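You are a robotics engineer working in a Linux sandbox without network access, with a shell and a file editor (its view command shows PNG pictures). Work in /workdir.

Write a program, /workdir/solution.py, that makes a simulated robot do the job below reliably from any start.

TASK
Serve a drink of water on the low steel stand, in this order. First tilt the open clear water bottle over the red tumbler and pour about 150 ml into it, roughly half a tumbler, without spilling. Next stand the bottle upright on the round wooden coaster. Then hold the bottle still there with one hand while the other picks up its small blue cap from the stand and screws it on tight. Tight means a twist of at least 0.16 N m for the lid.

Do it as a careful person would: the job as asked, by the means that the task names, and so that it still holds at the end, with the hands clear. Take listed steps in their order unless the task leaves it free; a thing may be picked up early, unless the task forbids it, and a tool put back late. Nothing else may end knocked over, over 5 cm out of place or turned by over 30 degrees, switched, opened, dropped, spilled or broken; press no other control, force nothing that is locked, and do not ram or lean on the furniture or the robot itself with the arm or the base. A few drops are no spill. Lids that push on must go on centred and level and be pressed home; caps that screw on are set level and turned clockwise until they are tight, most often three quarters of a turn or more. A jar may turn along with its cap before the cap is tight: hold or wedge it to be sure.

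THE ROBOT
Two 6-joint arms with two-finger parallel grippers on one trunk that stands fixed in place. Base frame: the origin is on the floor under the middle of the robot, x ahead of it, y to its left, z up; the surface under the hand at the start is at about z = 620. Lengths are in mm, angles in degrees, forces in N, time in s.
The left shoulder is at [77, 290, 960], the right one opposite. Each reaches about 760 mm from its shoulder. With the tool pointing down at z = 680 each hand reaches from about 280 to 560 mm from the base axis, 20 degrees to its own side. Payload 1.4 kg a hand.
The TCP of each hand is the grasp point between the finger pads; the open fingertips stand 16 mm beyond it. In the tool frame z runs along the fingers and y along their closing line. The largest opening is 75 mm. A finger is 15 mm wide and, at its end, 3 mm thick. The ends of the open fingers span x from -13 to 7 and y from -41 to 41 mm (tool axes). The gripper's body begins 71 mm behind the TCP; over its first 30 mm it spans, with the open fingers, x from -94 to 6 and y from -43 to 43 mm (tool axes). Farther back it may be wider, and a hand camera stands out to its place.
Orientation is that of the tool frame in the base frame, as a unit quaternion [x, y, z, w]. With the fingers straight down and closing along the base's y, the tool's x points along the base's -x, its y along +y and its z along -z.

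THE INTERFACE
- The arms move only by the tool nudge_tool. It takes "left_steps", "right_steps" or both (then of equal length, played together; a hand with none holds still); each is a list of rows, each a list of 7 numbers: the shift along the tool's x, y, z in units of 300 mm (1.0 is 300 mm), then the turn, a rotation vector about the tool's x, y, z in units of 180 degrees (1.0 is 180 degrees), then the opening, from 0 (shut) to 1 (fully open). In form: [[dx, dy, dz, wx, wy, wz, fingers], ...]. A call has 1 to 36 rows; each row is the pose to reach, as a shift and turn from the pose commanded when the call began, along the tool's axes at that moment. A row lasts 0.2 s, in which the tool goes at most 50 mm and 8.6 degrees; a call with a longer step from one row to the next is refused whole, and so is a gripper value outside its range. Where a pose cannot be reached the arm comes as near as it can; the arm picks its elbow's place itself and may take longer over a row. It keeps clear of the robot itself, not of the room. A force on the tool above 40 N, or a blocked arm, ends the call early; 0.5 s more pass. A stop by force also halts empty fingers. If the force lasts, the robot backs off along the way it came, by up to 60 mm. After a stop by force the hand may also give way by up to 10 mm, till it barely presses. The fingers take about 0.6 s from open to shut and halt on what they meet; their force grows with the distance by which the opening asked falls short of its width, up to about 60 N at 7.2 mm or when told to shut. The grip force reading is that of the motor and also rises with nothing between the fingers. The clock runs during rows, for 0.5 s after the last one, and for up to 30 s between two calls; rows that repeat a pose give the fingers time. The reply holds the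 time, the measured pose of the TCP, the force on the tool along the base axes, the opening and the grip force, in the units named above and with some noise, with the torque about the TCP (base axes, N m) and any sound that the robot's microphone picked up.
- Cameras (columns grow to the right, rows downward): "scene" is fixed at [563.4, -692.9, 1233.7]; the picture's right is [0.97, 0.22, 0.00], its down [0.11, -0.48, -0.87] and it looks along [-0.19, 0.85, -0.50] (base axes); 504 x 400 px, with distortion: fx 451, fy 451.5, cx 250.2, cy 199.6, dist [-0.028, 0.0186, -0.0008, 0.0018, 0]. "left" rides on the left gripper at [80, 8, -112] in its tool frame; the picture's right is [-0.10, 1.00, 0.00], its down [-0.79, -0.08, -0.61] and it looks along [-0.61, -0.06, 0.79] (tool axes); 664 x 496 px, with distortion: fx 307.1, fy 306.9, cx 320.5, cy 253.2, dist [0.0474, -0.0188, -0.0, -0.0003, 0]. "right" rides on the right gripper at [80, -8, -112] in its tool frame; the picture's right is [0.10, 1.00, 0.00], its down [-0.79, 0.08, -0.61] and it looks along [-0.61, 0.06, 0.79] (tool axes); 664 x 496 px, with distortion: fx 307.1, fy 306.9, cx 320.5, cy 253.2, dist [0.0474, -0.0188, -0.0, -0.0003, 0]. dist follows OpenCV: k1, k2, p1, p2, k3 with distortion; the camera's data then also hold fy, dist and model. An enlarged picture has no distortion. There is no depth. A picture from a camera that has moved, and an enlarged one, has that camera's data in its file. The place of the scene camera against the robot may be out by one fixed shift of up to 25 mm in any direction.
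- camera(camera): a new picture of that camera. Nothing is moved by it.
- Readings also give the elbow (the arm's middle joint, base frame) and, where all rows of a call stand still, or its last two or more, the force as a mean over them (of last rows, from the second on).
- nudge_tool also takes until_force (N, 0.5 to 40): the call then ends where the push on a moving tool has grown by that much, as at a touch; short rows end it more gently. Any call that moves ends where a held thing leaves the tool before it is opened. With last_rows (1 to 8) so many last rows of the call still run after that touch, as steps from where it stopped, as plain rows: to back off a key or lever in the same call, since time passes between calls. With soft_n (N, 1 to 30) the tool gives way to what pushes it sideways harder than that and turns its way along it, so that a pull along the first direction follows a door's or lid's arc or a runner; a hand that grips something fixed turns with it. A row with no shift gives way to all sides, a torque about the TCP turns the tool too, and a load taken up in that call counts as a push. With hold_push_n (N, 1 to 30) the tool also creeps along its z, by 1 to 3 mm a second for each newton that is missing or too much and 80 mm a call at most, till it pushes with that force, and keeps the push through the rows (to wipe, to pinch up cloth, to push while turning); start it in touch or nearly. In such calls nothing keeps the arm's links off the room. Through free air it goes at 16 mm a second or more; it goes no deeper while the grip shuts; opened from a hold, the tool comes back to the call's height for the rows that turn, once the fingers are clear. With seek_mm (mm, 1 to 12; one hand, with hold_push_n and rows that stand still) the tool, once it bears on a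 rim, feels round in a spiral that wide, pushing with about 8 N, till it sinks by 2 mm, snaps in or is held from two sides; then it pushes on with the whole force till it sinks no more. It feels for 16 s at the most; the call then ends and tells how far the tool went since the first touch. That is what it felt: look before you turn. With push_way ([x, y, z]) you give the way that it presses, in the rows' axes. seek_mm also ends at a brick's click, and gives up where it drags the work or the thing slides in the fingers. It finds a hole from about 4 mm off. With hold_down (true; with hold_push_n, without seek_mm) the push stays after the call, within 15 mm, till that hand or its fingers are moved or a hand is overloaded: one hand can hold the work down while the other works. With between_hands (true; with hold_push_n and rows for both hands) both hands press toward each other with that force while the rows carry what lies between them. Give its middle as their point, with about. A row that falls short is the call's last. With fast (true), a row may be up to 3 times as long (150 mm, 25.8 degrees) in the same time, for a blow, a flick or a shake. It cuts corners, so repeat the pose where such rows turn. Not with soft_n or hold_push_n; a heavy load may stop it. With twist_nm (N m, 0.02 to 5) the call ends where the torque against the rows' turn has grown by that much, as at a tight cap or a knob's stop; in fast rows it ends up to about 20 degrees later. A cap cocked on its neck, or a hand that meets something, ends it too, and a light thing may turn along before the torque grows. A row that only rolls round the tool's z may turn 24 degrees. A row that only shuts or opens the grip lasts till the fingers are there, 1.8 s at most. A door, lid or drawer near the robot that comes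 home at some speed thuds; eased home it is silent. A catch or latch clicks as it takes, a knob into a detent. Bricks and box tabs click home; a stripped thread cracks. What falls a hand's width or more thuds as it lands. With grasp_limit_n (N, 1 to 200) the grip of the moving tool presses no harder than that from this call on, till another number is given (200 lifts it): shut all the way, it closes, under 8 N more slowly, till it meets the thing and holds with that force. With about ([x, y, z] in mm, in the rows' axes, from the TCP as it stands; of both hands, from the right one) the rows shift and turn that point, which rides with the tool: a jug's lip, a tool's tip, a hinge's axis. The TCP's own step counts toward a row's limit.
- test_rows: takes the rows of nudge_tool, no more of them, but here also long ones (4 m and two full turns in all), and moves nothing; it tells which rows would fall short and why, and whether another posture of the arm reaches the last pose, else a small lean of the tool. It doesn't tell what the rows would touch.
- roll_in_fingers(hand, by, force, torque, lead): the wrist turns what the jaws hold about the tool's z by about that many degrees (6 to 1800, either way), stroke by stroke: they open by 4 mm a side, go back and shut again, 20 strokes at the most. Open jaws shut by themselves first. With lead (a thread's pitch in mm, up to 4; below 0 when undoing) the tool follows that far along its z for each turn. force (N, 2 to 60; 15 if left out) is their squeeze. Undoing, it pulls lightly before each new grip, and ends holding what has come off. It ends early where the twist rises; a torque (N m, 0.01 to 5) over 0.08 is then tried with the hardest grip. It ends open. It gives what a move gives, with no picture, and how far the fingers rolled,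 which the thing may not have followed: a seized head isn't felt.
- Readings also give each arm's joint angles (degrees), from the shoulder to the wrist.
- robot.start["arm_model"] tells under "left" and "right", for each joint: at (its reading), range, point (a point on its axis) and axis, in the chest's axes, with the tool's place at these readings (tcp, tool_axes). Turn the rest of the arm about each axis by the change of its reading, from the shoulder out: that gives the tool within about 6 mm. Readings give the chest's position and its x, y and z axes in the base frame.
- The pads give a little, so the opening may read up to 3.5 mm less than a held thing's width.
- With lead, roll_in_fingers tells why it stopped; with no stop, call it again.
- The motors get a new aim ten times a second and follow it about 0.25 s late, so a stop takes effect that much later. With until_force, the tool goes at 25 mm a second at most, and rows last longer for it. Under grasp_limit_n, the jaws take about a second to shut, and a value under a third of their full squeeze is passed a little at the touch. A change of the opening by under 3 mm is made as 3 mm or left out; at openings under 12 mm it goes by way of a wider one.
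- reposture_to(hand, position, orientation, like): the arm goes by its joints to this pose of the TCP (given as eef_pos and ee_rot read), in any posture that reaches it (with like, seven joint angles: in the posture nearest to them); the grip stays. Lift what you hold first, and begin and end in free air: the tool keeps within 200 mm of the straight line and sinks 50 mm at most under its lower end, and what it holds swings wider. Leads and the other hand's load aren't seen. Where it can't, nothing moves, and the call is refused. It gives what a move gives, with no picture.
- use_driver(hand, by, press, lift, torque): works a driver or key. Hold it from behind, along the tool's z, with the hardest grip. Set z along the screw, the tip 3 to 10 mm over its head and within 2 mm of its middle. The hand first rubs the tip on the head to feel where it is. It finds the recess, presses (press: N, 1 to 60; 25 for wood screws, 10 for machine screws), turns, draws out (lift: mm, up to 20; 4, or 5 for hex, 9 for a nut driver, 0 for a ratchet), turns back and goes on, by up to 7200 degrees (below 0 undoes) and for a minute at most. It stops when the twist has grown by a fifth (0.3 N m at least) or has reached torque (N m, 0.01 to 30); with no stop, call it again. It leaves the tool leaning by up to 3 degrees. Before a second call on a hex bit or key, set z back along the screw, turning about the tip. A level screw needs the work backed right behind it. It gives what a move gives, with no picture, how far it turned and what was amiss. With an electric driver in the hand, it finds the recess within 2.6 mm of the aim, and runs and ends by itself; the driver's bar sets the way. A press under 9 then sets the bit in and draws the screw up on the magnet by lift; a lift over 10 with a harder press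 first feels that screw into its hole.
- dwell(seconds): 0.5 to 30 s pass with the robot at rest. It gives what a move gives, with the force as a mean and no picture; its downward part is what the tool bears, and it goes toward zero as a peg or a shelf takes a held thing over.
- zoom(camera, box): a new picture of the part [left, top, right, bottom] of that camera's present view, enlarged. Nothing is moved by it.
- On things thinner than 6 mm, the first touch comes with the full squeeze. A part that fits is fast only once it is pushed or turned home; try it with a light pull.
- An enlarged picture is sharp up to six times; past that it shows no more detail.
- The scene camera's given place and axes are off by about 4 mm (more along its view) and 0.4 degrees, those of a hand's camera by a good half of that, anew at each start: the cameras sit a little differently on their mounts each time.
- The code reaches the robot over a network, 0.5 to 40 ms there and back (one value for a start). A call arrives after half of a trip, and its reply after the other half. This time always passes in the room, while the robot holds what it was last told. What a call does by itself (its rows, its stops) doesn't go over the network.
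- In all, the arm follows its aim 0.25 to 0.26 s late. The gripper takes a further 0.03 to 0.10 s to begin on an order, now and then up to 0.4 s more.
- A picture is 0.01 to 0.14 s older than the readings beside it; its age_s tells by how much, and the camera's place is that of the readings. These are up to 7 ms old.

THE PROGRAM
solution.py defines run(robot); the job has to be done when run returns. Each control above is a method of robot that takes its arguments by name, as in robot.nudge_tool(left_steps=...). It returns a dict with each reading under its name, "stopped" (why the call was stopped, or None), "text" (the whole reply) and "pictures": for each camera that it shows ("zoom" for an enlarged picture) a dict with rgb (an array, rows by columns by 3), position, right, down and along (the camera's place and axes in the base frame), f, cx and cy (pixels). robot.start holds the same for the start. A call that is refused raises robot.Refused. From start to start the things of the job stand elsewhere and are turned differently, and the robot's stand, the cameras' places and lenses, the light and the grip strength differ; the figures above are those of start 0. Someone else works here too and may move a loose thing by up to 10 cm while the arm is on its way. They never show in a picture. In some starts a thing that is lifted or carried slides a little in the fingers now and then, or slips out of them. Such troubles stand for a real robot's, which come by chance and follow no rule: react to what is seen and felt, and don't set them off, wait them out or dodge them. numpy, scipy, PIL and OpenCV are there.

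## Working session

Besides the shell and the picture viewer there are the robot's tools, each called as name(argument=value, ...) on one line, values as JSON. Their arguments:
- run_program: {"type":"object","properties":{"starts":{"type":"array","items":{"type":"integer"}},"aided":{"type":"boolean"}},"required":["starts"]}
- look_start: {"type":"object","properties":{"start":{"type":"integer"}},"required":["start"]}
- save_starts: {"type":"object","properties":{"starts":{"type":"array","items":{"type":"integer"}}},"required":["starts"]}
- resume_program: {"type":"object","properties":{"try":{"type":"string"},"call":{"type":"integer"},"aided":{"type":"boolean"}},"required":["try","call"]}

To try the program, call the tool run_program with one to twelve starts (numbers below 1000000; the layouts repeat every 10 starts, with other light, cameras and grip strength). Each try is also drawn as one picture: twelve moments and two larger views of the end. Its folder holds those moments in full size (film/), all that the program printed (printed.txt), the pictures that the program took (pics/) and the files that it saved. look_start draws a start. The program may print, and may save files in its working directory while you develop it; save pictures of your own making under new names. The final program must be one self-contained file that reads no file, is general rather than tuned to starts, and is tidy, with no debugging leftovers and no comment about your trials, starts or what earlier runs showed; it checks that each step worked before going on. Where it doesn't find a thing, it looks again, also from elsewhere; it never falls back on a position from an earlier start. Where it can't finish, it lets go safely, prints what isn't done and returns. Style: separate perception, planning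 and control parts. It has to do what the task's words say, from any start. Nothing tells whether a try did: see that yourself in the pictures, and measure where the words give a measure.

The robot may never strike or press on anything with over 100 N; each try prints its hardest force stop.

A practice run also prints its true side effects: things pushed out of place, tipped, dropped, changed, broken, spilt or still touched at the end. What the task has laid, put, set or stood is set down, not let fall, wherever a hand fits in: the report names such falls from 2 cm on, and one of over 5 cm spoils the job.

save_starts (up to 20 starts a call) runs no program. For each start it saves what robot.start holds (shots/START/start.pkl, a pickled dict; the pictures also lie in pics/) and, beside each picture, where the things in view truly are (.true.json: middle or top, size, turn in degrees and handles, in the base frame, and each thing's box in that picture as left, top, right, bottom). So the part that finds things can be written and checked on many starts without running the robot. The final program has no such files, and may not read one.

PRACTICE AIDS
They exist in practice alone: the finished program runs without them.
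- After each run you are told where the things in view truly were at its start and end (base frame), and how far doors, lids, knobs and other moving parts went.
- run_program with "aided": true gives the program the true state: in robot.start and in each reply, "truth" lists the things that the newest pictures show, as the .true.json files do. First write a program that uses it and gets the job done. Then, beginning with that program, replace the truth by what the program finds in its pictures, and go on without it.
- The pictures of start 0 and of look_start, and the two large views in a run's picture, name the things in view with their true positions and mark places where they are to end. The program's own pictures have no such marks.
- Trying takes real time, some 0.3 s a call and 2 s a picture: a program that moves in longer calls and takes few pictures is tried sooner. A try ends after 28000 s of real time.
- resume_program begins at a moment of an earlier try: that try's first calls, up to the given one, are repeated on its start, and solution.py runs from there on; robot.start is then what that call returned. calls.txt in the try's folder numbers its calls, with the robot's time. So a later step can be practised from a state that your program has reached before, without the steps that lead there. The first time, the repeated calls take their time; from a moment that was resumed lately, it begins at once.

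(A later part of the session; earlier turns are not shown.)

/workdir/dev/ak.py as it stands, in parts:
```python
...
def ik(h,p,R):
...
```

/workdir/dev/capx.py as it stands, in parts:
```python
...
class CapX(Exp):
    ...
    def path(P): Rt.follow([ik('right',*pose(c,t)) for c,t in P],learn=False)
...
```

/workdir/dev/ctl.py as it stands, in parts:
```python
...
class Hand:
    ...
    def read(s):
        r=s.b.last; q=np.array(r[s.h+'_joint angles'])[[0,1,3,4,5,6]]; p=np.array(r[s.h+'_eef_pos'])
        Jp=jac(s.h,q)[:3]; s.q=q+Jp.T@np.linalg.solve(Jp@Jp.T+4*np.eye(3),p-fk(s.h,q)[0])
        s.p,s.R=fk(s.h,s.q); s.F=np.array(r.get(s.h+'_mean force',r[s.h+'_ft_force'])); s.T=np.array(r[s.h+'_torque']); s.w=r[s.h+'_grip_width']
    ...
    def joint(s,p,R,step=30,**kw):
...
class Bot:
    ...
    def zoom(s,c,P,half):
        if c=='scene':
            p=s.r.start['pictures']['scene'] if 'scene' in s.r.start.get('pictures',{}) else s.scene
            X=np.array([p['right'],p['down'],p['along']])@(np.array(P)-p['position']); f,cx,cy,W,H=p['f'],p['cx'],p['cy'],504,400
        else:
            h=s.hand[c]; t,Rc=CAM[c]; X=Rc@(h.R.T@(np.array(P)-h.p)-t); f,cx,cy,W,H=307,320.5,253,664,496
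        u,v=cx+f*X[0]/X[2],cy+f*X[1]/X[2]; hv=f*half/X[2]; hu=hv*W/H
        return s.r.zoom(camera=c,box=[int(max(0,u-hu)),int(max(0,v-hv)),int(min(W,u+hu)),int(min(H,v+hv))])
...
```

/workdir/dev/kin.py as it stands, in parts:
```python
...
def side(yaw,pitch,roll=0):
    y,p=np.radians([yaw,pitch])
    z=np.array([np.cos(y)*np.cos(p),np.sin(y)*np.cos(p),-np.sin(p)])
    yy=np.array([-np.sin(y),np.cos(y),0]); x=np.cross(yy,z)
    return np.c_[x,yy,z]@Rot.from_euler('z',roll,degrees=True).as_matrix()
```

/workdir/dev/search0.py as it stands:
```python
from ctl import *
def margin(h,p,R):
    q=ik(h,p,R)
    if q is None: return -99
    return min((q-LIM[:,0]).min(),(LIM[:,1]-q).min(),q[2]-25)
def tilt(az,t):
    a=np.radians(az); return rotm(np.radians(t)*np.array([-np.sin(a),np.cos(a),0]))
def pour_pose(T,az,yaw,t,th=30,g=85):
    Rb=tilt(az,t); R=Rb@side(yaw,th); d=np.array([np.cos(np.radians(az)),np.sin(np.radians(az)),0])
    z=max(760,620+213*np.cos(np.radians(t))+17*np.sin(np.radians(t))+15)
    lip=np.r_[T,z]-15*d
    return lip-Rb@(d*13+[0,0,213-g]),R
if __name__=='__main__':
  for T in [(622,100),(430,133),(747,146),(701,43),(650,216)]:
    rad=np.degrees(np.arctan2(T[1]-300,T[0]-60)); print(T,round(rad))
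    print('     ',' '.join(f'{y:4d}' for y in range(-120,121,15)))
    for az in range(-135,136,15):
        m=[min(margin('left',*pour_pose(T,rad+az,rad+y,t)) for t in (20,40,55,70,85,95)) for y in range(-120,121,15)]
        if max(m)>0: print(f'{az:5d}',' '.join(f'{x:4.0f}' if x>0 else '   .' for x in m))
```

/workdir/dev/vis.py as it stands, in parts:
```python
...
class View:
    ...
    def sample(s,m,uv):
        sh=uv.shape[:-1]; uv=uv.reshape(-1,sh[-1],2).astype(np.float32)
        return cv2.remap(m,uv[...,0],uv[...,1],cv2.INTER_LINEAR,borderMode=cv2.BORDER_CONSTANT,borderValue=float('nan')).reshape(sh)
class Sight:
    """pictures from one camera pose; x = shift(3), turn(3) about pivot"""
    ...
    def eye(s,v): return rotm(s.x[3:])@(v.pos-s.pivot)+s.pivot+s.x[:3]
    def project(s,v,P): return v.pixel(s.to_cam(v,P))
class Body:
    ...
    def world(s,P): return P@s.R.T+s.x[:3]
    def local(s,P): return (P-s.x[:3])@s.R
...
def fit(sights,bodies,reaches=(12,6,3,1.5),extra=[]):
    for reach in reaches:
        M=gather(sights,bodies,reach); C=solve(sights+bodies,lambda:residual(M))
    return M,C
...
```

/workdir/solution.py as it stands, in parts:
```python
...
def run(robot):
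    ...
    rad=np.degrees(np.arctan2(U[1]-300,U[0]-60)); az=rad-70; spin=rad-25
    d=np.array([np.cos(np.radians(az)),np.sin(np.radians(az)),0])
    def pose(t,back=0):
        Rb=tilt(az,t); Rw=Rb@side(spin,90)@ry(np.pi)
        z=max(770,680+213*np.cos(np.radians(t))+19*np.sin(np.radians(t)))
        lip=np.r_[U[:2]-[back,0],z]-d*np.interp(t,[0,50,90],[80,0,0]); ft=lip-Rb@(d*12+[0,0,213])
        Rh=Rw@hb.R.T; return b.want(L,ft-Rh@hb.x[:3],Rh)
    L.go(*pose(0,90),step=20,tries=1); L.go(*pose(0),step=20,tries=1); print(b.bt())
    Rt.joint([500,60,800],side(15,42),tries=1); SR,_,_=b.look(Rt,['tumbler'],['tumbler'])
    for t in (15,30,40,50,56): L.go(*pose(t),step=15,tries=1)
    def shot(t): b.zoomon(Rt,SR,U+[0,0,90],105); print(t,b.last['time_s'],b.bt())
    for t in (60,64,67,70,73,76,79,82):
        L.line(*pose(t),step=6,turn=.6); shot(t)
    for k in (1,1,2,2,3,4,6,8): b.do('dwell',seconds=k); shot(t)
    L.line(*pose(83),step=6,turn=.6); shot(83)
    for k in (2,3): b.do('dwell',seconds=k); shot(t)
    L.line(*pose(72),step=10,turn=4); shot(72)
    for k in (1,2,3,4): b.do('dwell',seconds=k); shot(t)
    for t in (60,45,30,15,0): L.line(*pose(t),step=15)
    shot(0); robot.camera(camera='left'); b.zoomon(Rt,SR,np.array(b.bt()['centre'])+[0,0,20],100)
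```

```bash
cd /workdir; cat runs/028_start10/printed.txt | head -40; cat runs/028_start10/calls.txt | tail -30 | cut -c1-220; ls runs/028_start10 runs/028_start10/pics; cat runs/016_start10/solution.py; cat runs/025_start10/solution.py
```

```text
 left errs [2.4] bias [ 0.  -0.2  0.2 -0.6 -0.2  0.1] t 5.9
look left [75.  42.5  0.1 42.1] te [-0.5  5.1  0.8] re [ 1.3 -1.2 -0.7] med 0.23
 left errs [2.7, 1.5] bias [-0.   0.1  0.1 -0.4 -0.3  0.1] t 8.9
look left [75.8 47.9 54.7 43.5] te [ 0.9  7.1 -1.1] re [ 2.4 -1.9 -0.5] med 0.75
 left errs [0.8] bias [ 0.   0.1  0.1 -0.6 -0.2  0.2] t 10.3
look left [62.  34.4 59.6 19.9] te [ 0.4  9.6 -2.1] re [ 2.1 -1.  -0.5] med 0.34
 left errs [2.0, 0.8] bias [-0.   0.1 -0.  -0.1 -0.1  0.1] t 12.3
fingers left 60.3 59.1 F [-1.   0.3  1.6] [0.08, -0.03, 0.09]
held bottle 0.53 tcp in thing [ -2.3   0.2 104.7] lean [-0.1  0.4] [18, 18] med 0.21
 left errs [1.0] bias [ 0.1 -0.1  0.1  0.1 -0.1  0. ] t 17.1
{'centre': [407.0, 92.0, 745.0], 'yaw': -17.0, 'tilt': 0, 'foot_top_z': [638.0, 852.0]}
 left errs [1.7] bias [ 0.  -0.1  0.   0.  -0.1  0.2] t 18.4
{'centre': [405.0, 93.0, 784.0], 'yaw': -17.0, 'tilt': 0, 'foot_top_z': [677.0, 891.0]}
held bottle 0.54 tcp in thing [ -2.6   0.4 104.6] lean [-0.2  0.2] [19, 18] med 0.18
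 left errs [2.4] bias [-0.1 -0.   0.1 -0.1 -0.1  0.4] t 21.4
 left errs [2.0] bias [-0.1  0.3 -0.3  0.3 -0.6  0.4] t 23.4
{'centre': [614.0, 190.0, 783.0], 'yaw': 11.0, 'tilt': 0, 'foot_top_z': [676.0, 890.0]}
 right errs [1.6] bias [ 0.   0.  -0.2  0.   0.4  0. ] t 27.6
look right [87.5] te [ 0.5 -0.1 -0.2] re [ 0.6  0.1 -0.4] med 0.13
 left errs [3.4] bias [-0.  -0.1 -0.2  0.5 -0.2  0.2] t 29.3
 left errs [2.2] bias [ 0.1 -0.2 -0.3  0.4  0.1  0.1] t 30.8
 left errs [7.0] bias [ 0.1  0.2 -0.3  0.7  0.2  0. ] t 32.0
 left errs [2.9] bias [ 0.1  0.2 -0.4  0.4  0.3 -0.2] t 33.1
 left errs [0.8] bias [ 0.1  0.2 -0.3  0.1  0.3 -0.2] t 34.1
60 36.7 {'centre': [614.0, 196.0, 756.0], 'yaw': 4.0, 'tilt': 60, 'foot_top_z': [670.0, 841.0]}
64 38.9 {'centre': [616.0, 196.0, 756.0], 'yaw': 4.0, 'tilt': 60, 'foot_top_z': [671.0, 841.0]}
67 39.6 {'centre': [616.0, 196.0, 756.0], 'yaw': 4.0, 'tilt': 60, 'foot_top_z': [671.0, 841.0]}
70 41.6 {'centre': [616.0, 196.0, 756.0], 'yaw': 4.0, 'tilt': 60, 'foot_top_z': [671.0, 841.0]}
73 44.2 {'centre': [616.0, 197.0, 756.0], 'yaw': 4.0, 'tilt': 61, 'foot_top_z': [672.0, 840.0]}
76 46.9 {'centre': [617.0, 186.0, 755.0], 'yaw': 4.0, 'tilt': 57, 'foot_top_z': [666.0, 844.0]}
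79 49.9 {'centre': [622.0, 170.0, 758.0], 'yaw': 4.0, 'tilt': 52, 'foot_top_z': [662.0, 853.0]}
Traceback (most recent call last):
  File "solution.py", line 30, in run
    L.line(*pose(t),step=6,turn=.6); shot(t)
    ~~~~~~^^^^^^^^^^^^^^^^^^^^^^^^^
  File "/workdir/dev/ctl.py", line 48, in line
20 15.0 s nudge_tool
21 15.7 s nudge_tool
22 17.1 s nudge_tool
23 18.4 s nudge_tool
24 18.4 s camera
25 21.4 s nudge_tool
26 23.4 s nudge_tool
27 26.9 s nudge_tool
28 27.6 s nudge_tool
29 27.7 s camera
30 27.7 s zoom
31 29.3 s nudge_tool
32 30.8 s nudge_tool
33 32.0 s nudge_tool
34 33.1 s nudge_tool
35 34.1 s nudge_tool
36 36.7 s nudge_tool
37 36.7 s zoom
38 38.9 s nudge_tool
39 38.9 s zoom
40 39.6 s nudge_tool
41 39.7 s zoom
42 41.6 s nudge_tool
43 41.7 s zoom
44 44.2 s nudge_tool
45 44.3 s zoom
46 46.9 s nudge_tool
47 46.9 s zoom
48 49.9 s nudge_tool
49 49.9 s zoom
runs/028_start10:
calls.txt
film
film.png
pics
printed.txt
solution.py

runs/028_start10/pics:
000_left.json
000_left.png
000_right.json
000_right.png
000_scene.json
000_scene.png
004_left.json
004_left.png
005_zoom.json
005_zoom.png
006_zoom.json
006_zoom.png
007_zoom.json
007_zoom.png
008_zoom.json
008_zoom.png
009_zoom.json
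009_zoom.png
012_left.json
012_left.png
013_zoom.json
013_zoom.png
014_zoom.json
014_zoom.png
017_left.json
017_left.png
021_left.json
021_left.png
027_left.json
027_left.png
034_right.json
034_right.png
035_zoom.json
035_zoom.png
043_zoom.json
043_zoom.png
046_zoom.json
046_zoom.png
048_zoom.json
048_zoom.png
050_zoom.json
050_zoom.png
053_zoom.json
053_zoom.png
055_zoom.json
055_zoom.png
058_zoom.json
058_zoom.png
import sys; sys.path.insert(0,'/workdir/dev')
from exp import *
def run(robot):
    b=Exp(robot); L,Rt=b.L,b.Rt; B=b.pos['bottle']; C=b.pos['coaster']; K=b.pos['cap']; N=list(NM.values())
    yaw=np.degrees(np.arctan2(B[1]-300,B[0]-60))-45; th=16
    R=side(yaw,th); G=B+[0,0,105]-side(yaw,0)[:,2]*3
    L.joint(G-R[:,2]*75+[0,0,60],side(yaw,35),tries=1); b.look(L,N,N)
    L.go(*b.want(L,G-R[:,2]*55,side(yaw,25))); b.look(L,N,['bottle'])
    L.go(*b.want(L,G-R[:,2]*25,R)); b.look(L,N)
    L.go(*b.want(L,G,R),tries=2)
    p,Rr=b.true(L); foot,R0=Rr.T@(B-p),Rr.T@side(yaw,90)@ry(np.pi)
    L.fingers(0,n=6,grasp_limit_n=60); hb=b.held(L,'bottle',foot,R0)
    p0,R1=L.p.copy(),L.R.copy(); L.com=hb.world(np.array([0,0,88.]))
    for k in (2.5,5):
        L.load=k; L.line(p0+[0,0,1],R1,learn=False)
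    L.go(p0+[0,0,20],R1,step=8,tries=1); print(b.bt())
    L.go(p0+[0,0,50],R1,step=15,tries=1); print(b.bt()); hb=b.held(L,'bottle',foot,R0)
    def pose(ft,spin):
        Rh=side(spin,90)@ry(np.pi)@hb.R.T; return b.want(L,ft-Rh@hb.x[:3],Rh)
    L.go(*pose(C+[0,0,50],-80),step=20,tries=1); print(b.bt())
    L.go(*pose(C+[0,0,15],-80),step=10); print(b.bt())
    L.line(*pose(C+[0,0,5],-80),step=4); print(b.bt())
    p0,R1=L.p.copy(),L.R.copy()
    for k in (2.5,0):
        L.load=k; L.line(p0,R1,learn=False); print(b.bt(),L.F,L.cmd-L.q)
    L.fingers(1); print(b.bt()); L.fingers(0,n=6); print(b.bt())
    b.pos['bottle']=np.r_[b.bt()['centre'][:2],624.5]
    yaw=np.degrees(np.arctan2(K[1]+300,K[0]-60)); th=50; R=side(yaw,th); f=side(yaw,0)[:,2]
    Rt.joint(K+[0,0,110]-f*60,side(yaw,70),tries=1); b.look(Rt,N,['cap'])
    Rt.fingers(0.7)
    Rt.go(*b.want(Rt,K+[0,0,45]-f*3,R)); b.look(Rt,N,['cap'])
    Rt.go(*b.want(Rt,K+[0,0,27]-f*3,R)); 
    for z in (20,15,12):
        Rt.line(*b.want(Rt,K+[0,0,z]-f*3,R),learn=False); print(z,b.true(Rt)[0]-K,Rt.F,Rt.cmd-Rt.q)
    Rt.fingers(0,n=6,grasp_limit_n=30)
    Rt.go(*b.want(Rt,K+[0,0,250]-f*6,R),tries=1)
    Bp=b.pos['bottle']; yaw=50; R=side(yaw,th); f=side(yaw,0)[:,2]
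    Rt.go(*b.want(Rt,Bp+[0,0,245]-f*6,R)); b.show(); robot.camera(camera='right')
    pickle.dump({h:{k:v for k,v in H.__dict__.items() if k!='b'} for h,H in b.hand.items()},open('/workdir/dev/state.pkl','wb'))
import sys; sys.path.insert(0,'/workdir/dev')
from capx import *
def run(robot):
    b=CapX(robot); L,Rt=b.L,b.Rt; b.restore()
    R,piv=seat(b); c=Rt.p+Rt.R@piv; b.rel()
    def yawed(a,z):
        Rn=rz(np.radians(a))@R; return c-Rn@piv+[0,0,z],Rn
    def at(): return Rt.p+Rt.R@piv-c
    for s in range(10):
        Rt.load=-2; out=[]
        for a in (-10,-20,-30,-40,-50):
            Rt.line(*yawed(a,0),pivot=piv,learn=False); out.append((float(Rt.T[2]),b.lid()[1]))
            if 'sound' in b.last['text']: print(b.last['text'][-200:])
            if Rt.T[2]>0.45: break
        print(s,out,b.lid(),b.bt()['centre'],b.bt()['yaw'],at())
        if Rt.T[2]>0.45: break
        if s==0:
            Rt.load=2; Rt.line(*yawed(a,0),pivot=piv,learn=False); print('pull',at(),b.lid())
        Rt.load=0; Rt.line(*yawed(a,0),pivot=piv,learn=False);  c[2]+=at()[2]; Rt.grip=.53; Rt.send([Rt.cmd]*3)
        Rt.line(*yawed(0,0),pivot=piv); Rt.go(*yawed(0,0),pivot=piv,tries=2); print('   open',at(),b.lid()); Rt.grip=0; Rt.send([Rt.cmd]*6)
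        b.zoom('right',Rt.p+[0,0,-20],42)
    b.zoom('right',Rt.p+[0,0,-20],42)
    pickle.dump(({h:{k:v for k,v in H.__dict__.items() if k!='b'} for h,H in b.hand.items()},c,R,piv,a),open('/workdir/dev/state2.pkl','wb'))
```

View /workdir/runs/028_start10/film.png

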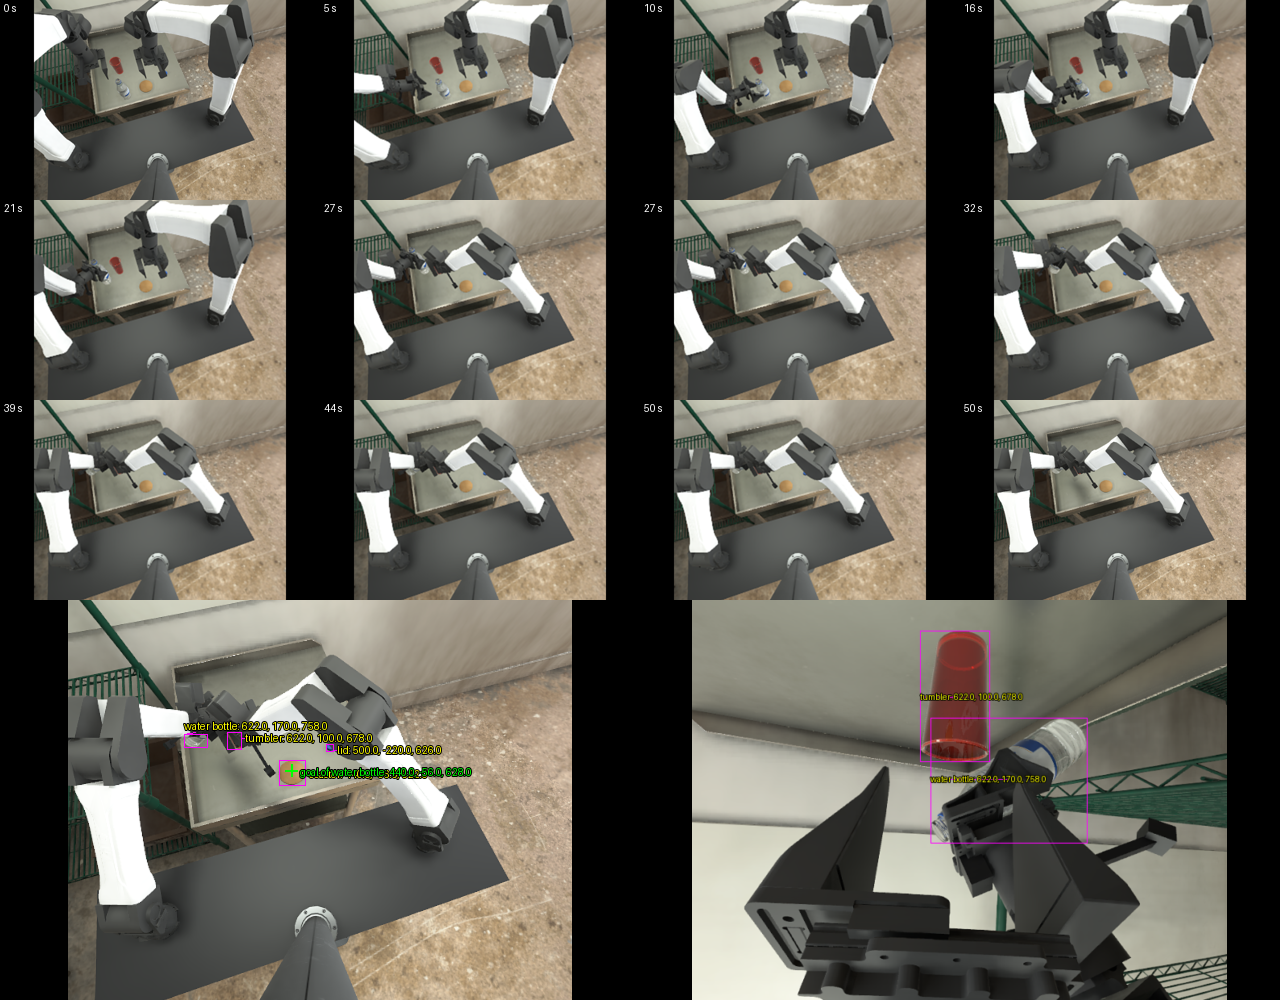

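```bash
cd /workdir; cat > /tmp/t1.py <<'E'
import sys; sys.path.insert(0,'/workdir/dev')
from ctl import *
from search0 import tilt
U=np.array([622,100,620.]); rad=np.degrees(np.arctan2(U[1]-300,U[0]-60)); az=rad-70; spin=rad-25
d=np.array([np.cos(np.radians(az)),np.sin(np.radians(az)),0])
for t in (0,30,50,60,64,70,80,90):
    Rb=tilt(az,t); R=Rb@side(spin,18); z=max(770,680+213*np.cos(np.radians(t))+19*np.sin(np.radians(t)))
    lip=np.r_[U[:2],z]-d*np.interp(t,[0,50,90],[80,0,0]); p=lip-Rb@(d*12+[0,0,213-105])
    print(t,p,ik('left',p,R))
E
python3 /tmp/t1.py; python3 dev/mont.py /tmp/m.png 3 500 runs/028_start10/pics/034_right.png runs/028_start10/pics/035_zoom.png runs/028_start10/pics/043_zoom.png runs/028_start10/pics/046_zoom.png runs/028_start10/pics/053_zoom.png runs/028_start10/pics/058_zoom.png; cat dev/mont.py
```

```text
0 [621.3 192.  785. ] [  0.8  55.6 100.8 -42.2  48.9 -16.5]
30 [621.3 196.4 786.4] [  7.7  48.7  97.  -15.9  70.8 -41.6]
50 [621.4 190.4 771.2] [ 14.2  51.8  91.6  -7.8  88.9 -51.8]
60 [621.3 199.5 759.3] [ 15.9  54.7  89.3  -6.1  97.1 -57.2]
64 [621.3 202.3 753.9] [ 16.7  56.2  88.2  -5.7 100.4 -59.2]
70 [621.2 205.6 745. ] [ 17.8  58.8  86.4  -5.2 105.5 -62.1]
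80 [621.2 208.4 763.1] [ 19.9  59.   83.6  -0.9 114.2 -66.7]
90 [621.2 208.  782. ] [ 22.   59.8  80.2   3.1 122.8 -71.3]
import sys
from PIL import Image, ImageDraw
# usage: mont.py out cols width files...
out,cols,w=sys.argv[1],int(sys.argv[2]),int(sys.argv[3]); fs=sys.argv[4:]
h=int(w*0.76); rows=(len(fs)+cols-1)//cols
M=Image.new('RGB',(w*cols,h*rows))
for i,f in enumerate(fs):
    im=Image.open(f).convert('RGB'); s=min(w/im.width,h/im.height); im=im.resize((int(im.width*s),int(im.height*s)),Image.LANCZOS)
    ImageDraw.Draw(im).text((3,3),'/'.join(f.split('/')[-3::2]),fill=(255,255,0))
    M.paste(im,((i%cols)*w,(i//cols)*h))
M.save(out)
```

View /tmp/m.png

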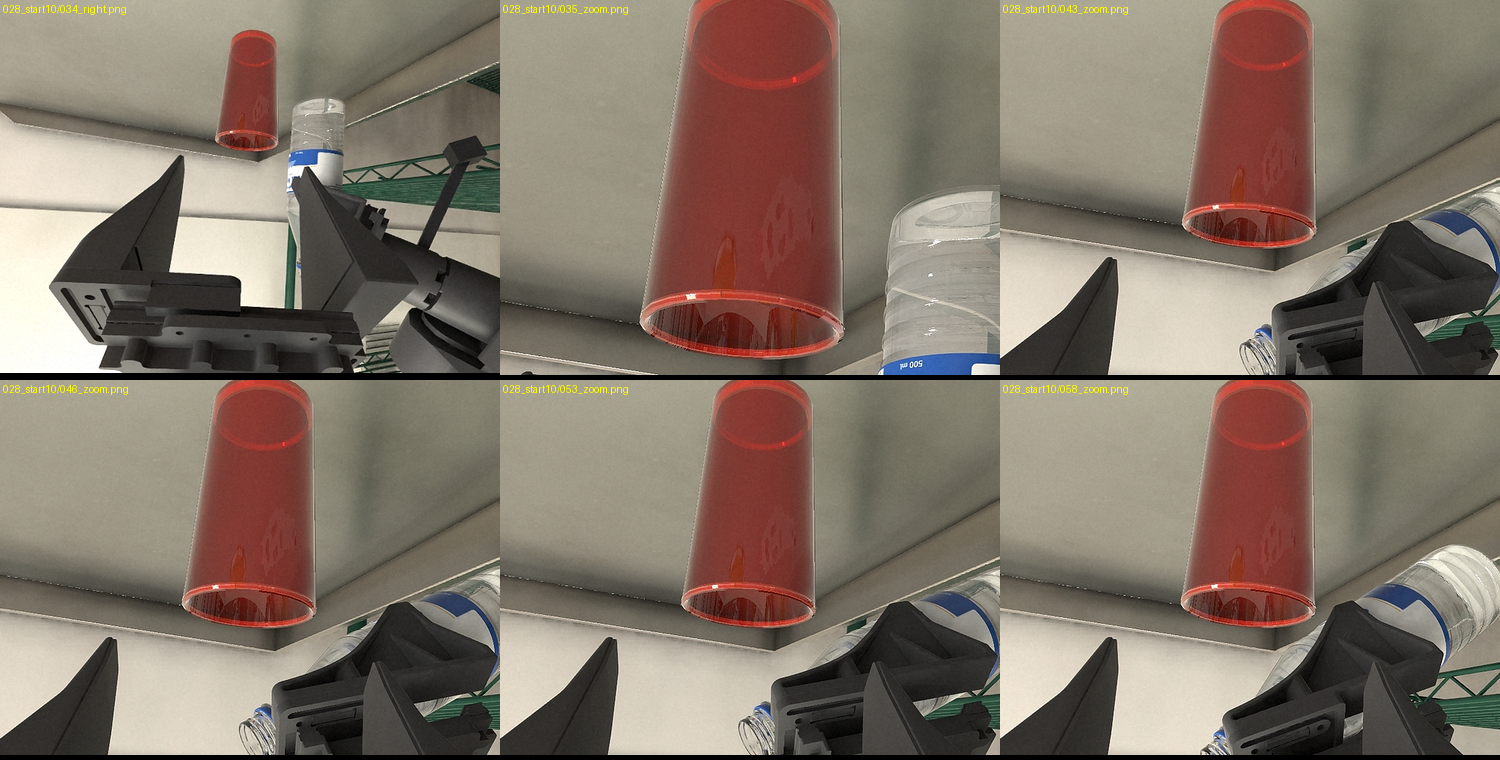

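```bash
cd /workdir; python3 - <<'E'
s=open('solution.py').read()
s=s.replace("Rt.joint([500,60,800],side(15,42),tries=1)","Rt.joint([420,-50,800],side(36,42),tries=1)").replace("az=rad-70; spin=rad-25","az=rad-50; spin=rad-20")
s=s.replace("    for t in (60,64,67,70,73,76,79,82):","    for t in (60,64,67,70,73,76,79,82):").replace("U+[0,0,90],105","U+[0,0,85],100")
open('solution.py','w').write(s)
E
sed -i 's/^        print(tag,s.h,.errs.*/        pass/' dev/ctl.py
```

```text
(no output)
```

run_program(starts=[10], aided=true)

```text
start 10: the program ran to its end; ended at 112 s after 91 calls; force stops 0; side effects: water bottle is still touched; picture: runs/029_start10/film.png
truly, at the start (base frame, mm): water bottle middle [407.0, 92.0, 726.0], turned -17.0 degrees; tumbler middle [622.0, 100.0, 678.0], turned -149.0 degrees; coaster middle [440.0, -56.0, 622.0], turned -19.0 degrees; lid middle [500.0, -220.0, 626.0], turned 0.0 degrees
truly, at the end (base frame, mm): water bottle middle [583.0, 182.0, 780.0], turned 18.0 degrees; tumbler middle [622.0, 100.0, 678.0], turned -149.0 degrees; coaster middle [440.0, -56.0, 622.0], turned -19.0 degrees
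.0, 891.0]}
look right [84.] te [1.  0.8 1.4] re [-0.5 -0.3  0.4] med 0.62
60 36.3 {'centre': [582.0, 189.0, 759.0], 'yaw': 19.0, 'tilt': 59, 'foot_top_z': [676.0, 842.0]}
64 39.1 {'centre': [583.0, 192.0, 753.0], 'yaw': 19.0, 'tilt': 64, 'foot_top_z': [676.0, 830.0]}
67 41.2 {'centre': [581.0, 193.0, 749.0], 'yaw': 19.0, 'tilt': 67, 'foot_top_z': [676.0, 822.0]}
70 43.4 {'centre': [581.0, 194.0, 746.0], 'yaw': 19.0, 'tilt': 69, 'foot_top_z': [677.0, 814.0]}
73 45.6 {'centre': [581.0, 196.0, 748.0], 'yaw': 19.0, 'tilt': 73, 'foot_top_z': [684.0, 812.0]}
76 47.8 {'centre': [580.0, 197.0, 754.0], 'yaw': 19.0, 'tilt': 76, 'foot_top_z': [696.0, 813.0]}
79 49.9 {'centre': [582.0, 199.0, 762.0], 'yaw': 19.0, 'tilt': 78, 'foot_top_z': [707.0, 816.0]}
82 52.3 {'centre': [582.0, 198.0, 767.0], 'yaw': 19.0, 'tilt': 82, 'foot_top_z': [719.0, 816.0]}
82 53.9 {'centre': [582.0, 198.0, 767.0], 'yaw': 19.0, 'tilt': 82, 'foot_top_z': [719.0, 816.0]}
82 55.4 {'centre': [582.0, 198.0, 767.0], 'yaw': 19.0, 'tilt': 82, 'foot_top_z': [719.0, 816.0]}
82 58.0 {'centre': [582.0, 197.0, 767.0], 'yaw': 19.0, 'tilt': 82, 'foot_top_z': [719.0, 816.0]}
82 60.5 {'centre': [582.0, 197.0, 767.0], 'yaw': 19.0, 'tilt': 82, 'foot_top_z': [719.0, 816.0]}
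82 64.1 {'centre': [582.0, 197.0, 767.0], 'yaw': 19.0, 'tilt': 82, 'foot_top_z': [719.0, 816.0]}
82 68.7 {'centre': [582.0, 197.0, 767.0], 'yaw': 19.0, 'tilt': 82, 'foot_top_z': [719.0, 816.0]}
82 75.2 {'centre': [582.0, 197.0, 768.0], 'yaw': 19.0, 'tilt': 82, 'foot_top_z': [719.0, 816.0]}
82 83.8 {'centre': [582.0, 197.0, 768.0], 'yaw': 19.0, 'tilt': 82, 'foot_top_z': [720.0, 816.0]}
83 84.7 {'centre': [583.0, 198.0, 771.0], 'yaw': 19.0, 'tilt': 83, 'foot_top_z': [725.0, 818.0]}
82 87.3 {'centre': [583.0, 198.0, 771.0], 'yaw': 19.0, 'tilt': 83, 'foot_top_z': [725.0, 818.0]}
82 90.8 {'centre': [583.0, 198.0, 771.0], 'yaw': 19.0, 'tilt': 83, 'foot_top_z': [725.0, 818.0]}
72 92.2 {'centre': [582.0, 193.0, 749.0], 'yaw': 18.0, 'tilt': 72, 'foot_top_z': [685.0, 813.0]}
82 93.7 {'centre': [582.0, 193.0, 749.0], 'yaw': 18.0, 'tilt': 72, 'foot_top_z': [685.0, 813.0]}
82 96.3 {'centre': [582.0, 193.0, 749.0], 'yaw': 18.0, 'tilt': 72, 'foot_top_z': [685.0, 814.0]}
82 99.8 {'centre': [582.0, 193.0, 749.0], 'yaw': 18.0, 'tilt': 72, 'foot_top_z': [685.0, 814.0]}
82 104.4 {'centre': [582.0, 193.0, 750.0], 'yaw': 18.0, 'tilt': 72, 'foot_top_z': [685.0, 814.0]}
0 111.5 {'centre': [583.0, 182.0, 780.0], 'yaw': 18.0, 'tilt': 1, 'foot_top_z': [673.0, 887.0]}
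```

```bash
cd /workdir; ls runs/029_start10/pics/*.png | tr '\n' ' '; python3 - <<'E'
import glob,cv2,numpy as np
fs=sorted(glob.glob('/workdir/runs/029_start10/pics/*zoom.png'))
fs=[f for f in fs if int(f.split('/')[-1][:3])>35]
print(len(fs))
ims=[cv2.imread(f)[::-1,::-1][:,170:500] for f in fs[:24]]
ims=[cv2.resize(i,None,fx=.75,fy=.75,interpolation=cv2.INTER_AREA) for i in ims]
while len(ims)%8: ims.append(ims[0]*0)
cv2.imwrite('/tmp/m.png',np.vstack([np.hstack(ims[i:i+8]) for i in range(0,len(ims),8)]))
E
```

```text
runs/029_start10/pics/000_left.png runs/029_start10/pics/000_right.png runs/029_start10/pics/000_scene.png runs/029_start10/pics/004_left.png runs/029_start10/pics/005_zoom.png runs/029_start10/pics/006_zoom.png runs/029_start10/pics/007_zoom.png runs/029_start10/pics/008_zoom.png runs/029_start10/pics/009_zoom.png runs/029_start10/pics/012_left.png runs/029_start10/pics/013_zoom.png runs/029_start10/pics/014_zoom.png runs/029_start10/pics/018_left.png runs/029_start10/pics/021_left.png runs/029_start10/pics/027_left.png runs/029_start10/pics/033_right.png runs/029_start10/pics/034_zoom.png runs/029_start10/pics/043_zoom.png runs/029_start10/pics/045_zoom.png runs/029_start10/pics/047_zoom.png runs/029_start10/pics/050_zoom.png runs/029_start10/pics/052_zoom.png runs/029_start10/pics/054_zoom.png runs/029_start10/pics/057_zoom.png runs/029_start10/pics/059_zoom.png runs/029_start10/pics/061_zoom.png runs/029_start10/pics/064_zoom.png runs/029_start10/pics/066_zoom.png runs/029_start10/pics/069_zoom.png runs/029_start10/pics/071_zoom.png runs/029_start10/pics/074_zoom.png runs/029_start10/pics/077_zoom.png runs/029_start10/pics/080_zoom.png runs/029_start10/pics/082_zoom.png runs/029_start10/pics/084_zoom.png runs/029_start10/pics/087_zoom.png runs/029_start10/pics/089_zoom.png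 runs/029_start10/pics/091_zoom.png runs/029_start10/pics/094_zoom.png runs/029_start10/pics/096_zoom.png runs/029_start10/pics/099_zoom.png runs/029_start10/pics/106_zoom.png runs/029_start10/pics/107_left.png runs/029_start10/pics/108_zoom.png 26
```

View /tmp/m.png

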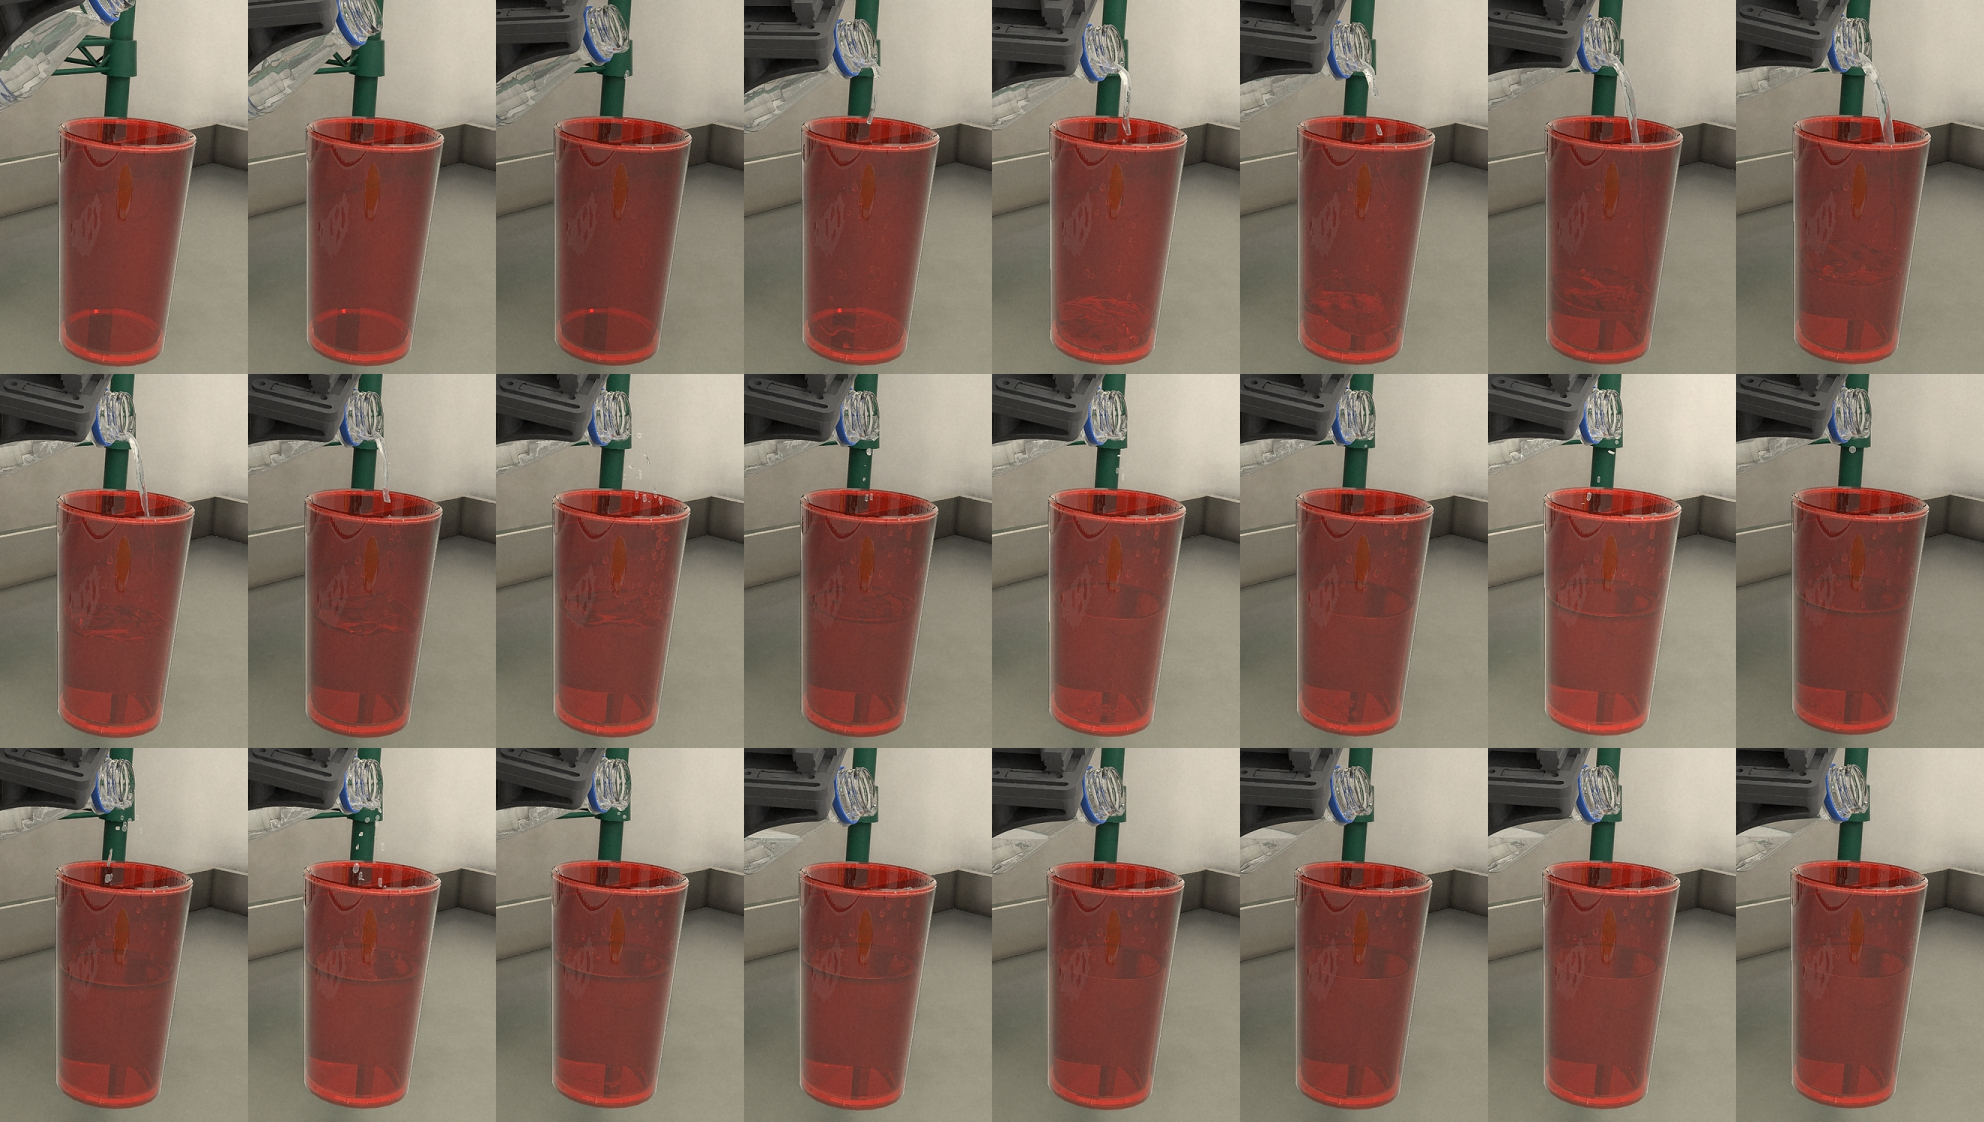

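```bash
cd /workdir; cat > /tmp/t2.py <<'E'
import sys; sys.path.insert(0,'/workdir/dev')
import json,glob,cv2,numpy as np
from vis import *
def load(f):
    d=json.load(open(f[:-4]+'.json')); d['rgb']=cv2.imread(f)[...,::-1].copy(); return d
fs=[f'/workdir/runs/029_start10/pics/{n:03d}_zoom.png' for n in (43,57,71,77,80,87,96,99,106)]
print(json.load(open(fs[0][:-4]+'.json')))
out=[]
for f in fs:
    v=View(load(f)); S=Sight([v],[420,-50,800],sig=(3,3,3,.02,.02,.02)); b=Body('tumbler',[622,100,620],sig=(.5,.5,.1,.001,.001))
    fit([S],[b],(6,3,1.5)); eye=b.local(S.eye(v)); az=np.arctan2(eye[1],eye[0])
    z=np.arange(110,0,-.25); a=az+np.linspace(-1.3,1.3,200); r=26.5+(z-6.5)/108*7.1
    P=np.stack([r[:,None]*np.cos(a),r[:,None]*np.sin(a),z[:,None]+0*a],-1); uv=S.project(v,b.world(P))
    col=[]
    for c in (0,1):
        m=v.sample(v.img[...,c],uv); m=cv2.GaussianBlur(m,(0,0),1); m=np.log(m+5); m=m-np.median(m[60:360],axis=0); col.append(np.clip(128+m*600,0,255))
    im=np.vstack(col).astype(np.uint8); 
    for zz in range(10,110,10):
        for o in (0,440): im[o+int((110-zz)*4),:6]=255 if zz!=60 else 0
    out.append(im)
cv2.imwrite('/tmp/m.png',np.hstack(out))
E
python3 /tmp/t2.py
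```

```text
{'position': [313.0, -138.0, 814.2], 'right': [-0.6375, 0.7674, -0.0681], 'down': [0.0191, 0.1041, 0.9944], 'along': [0.7702, 0.6326, -0.0809], 'f': 985.7, 'cx': 355.6, 'cy': 453.0, 'age_s': 0.1}
```

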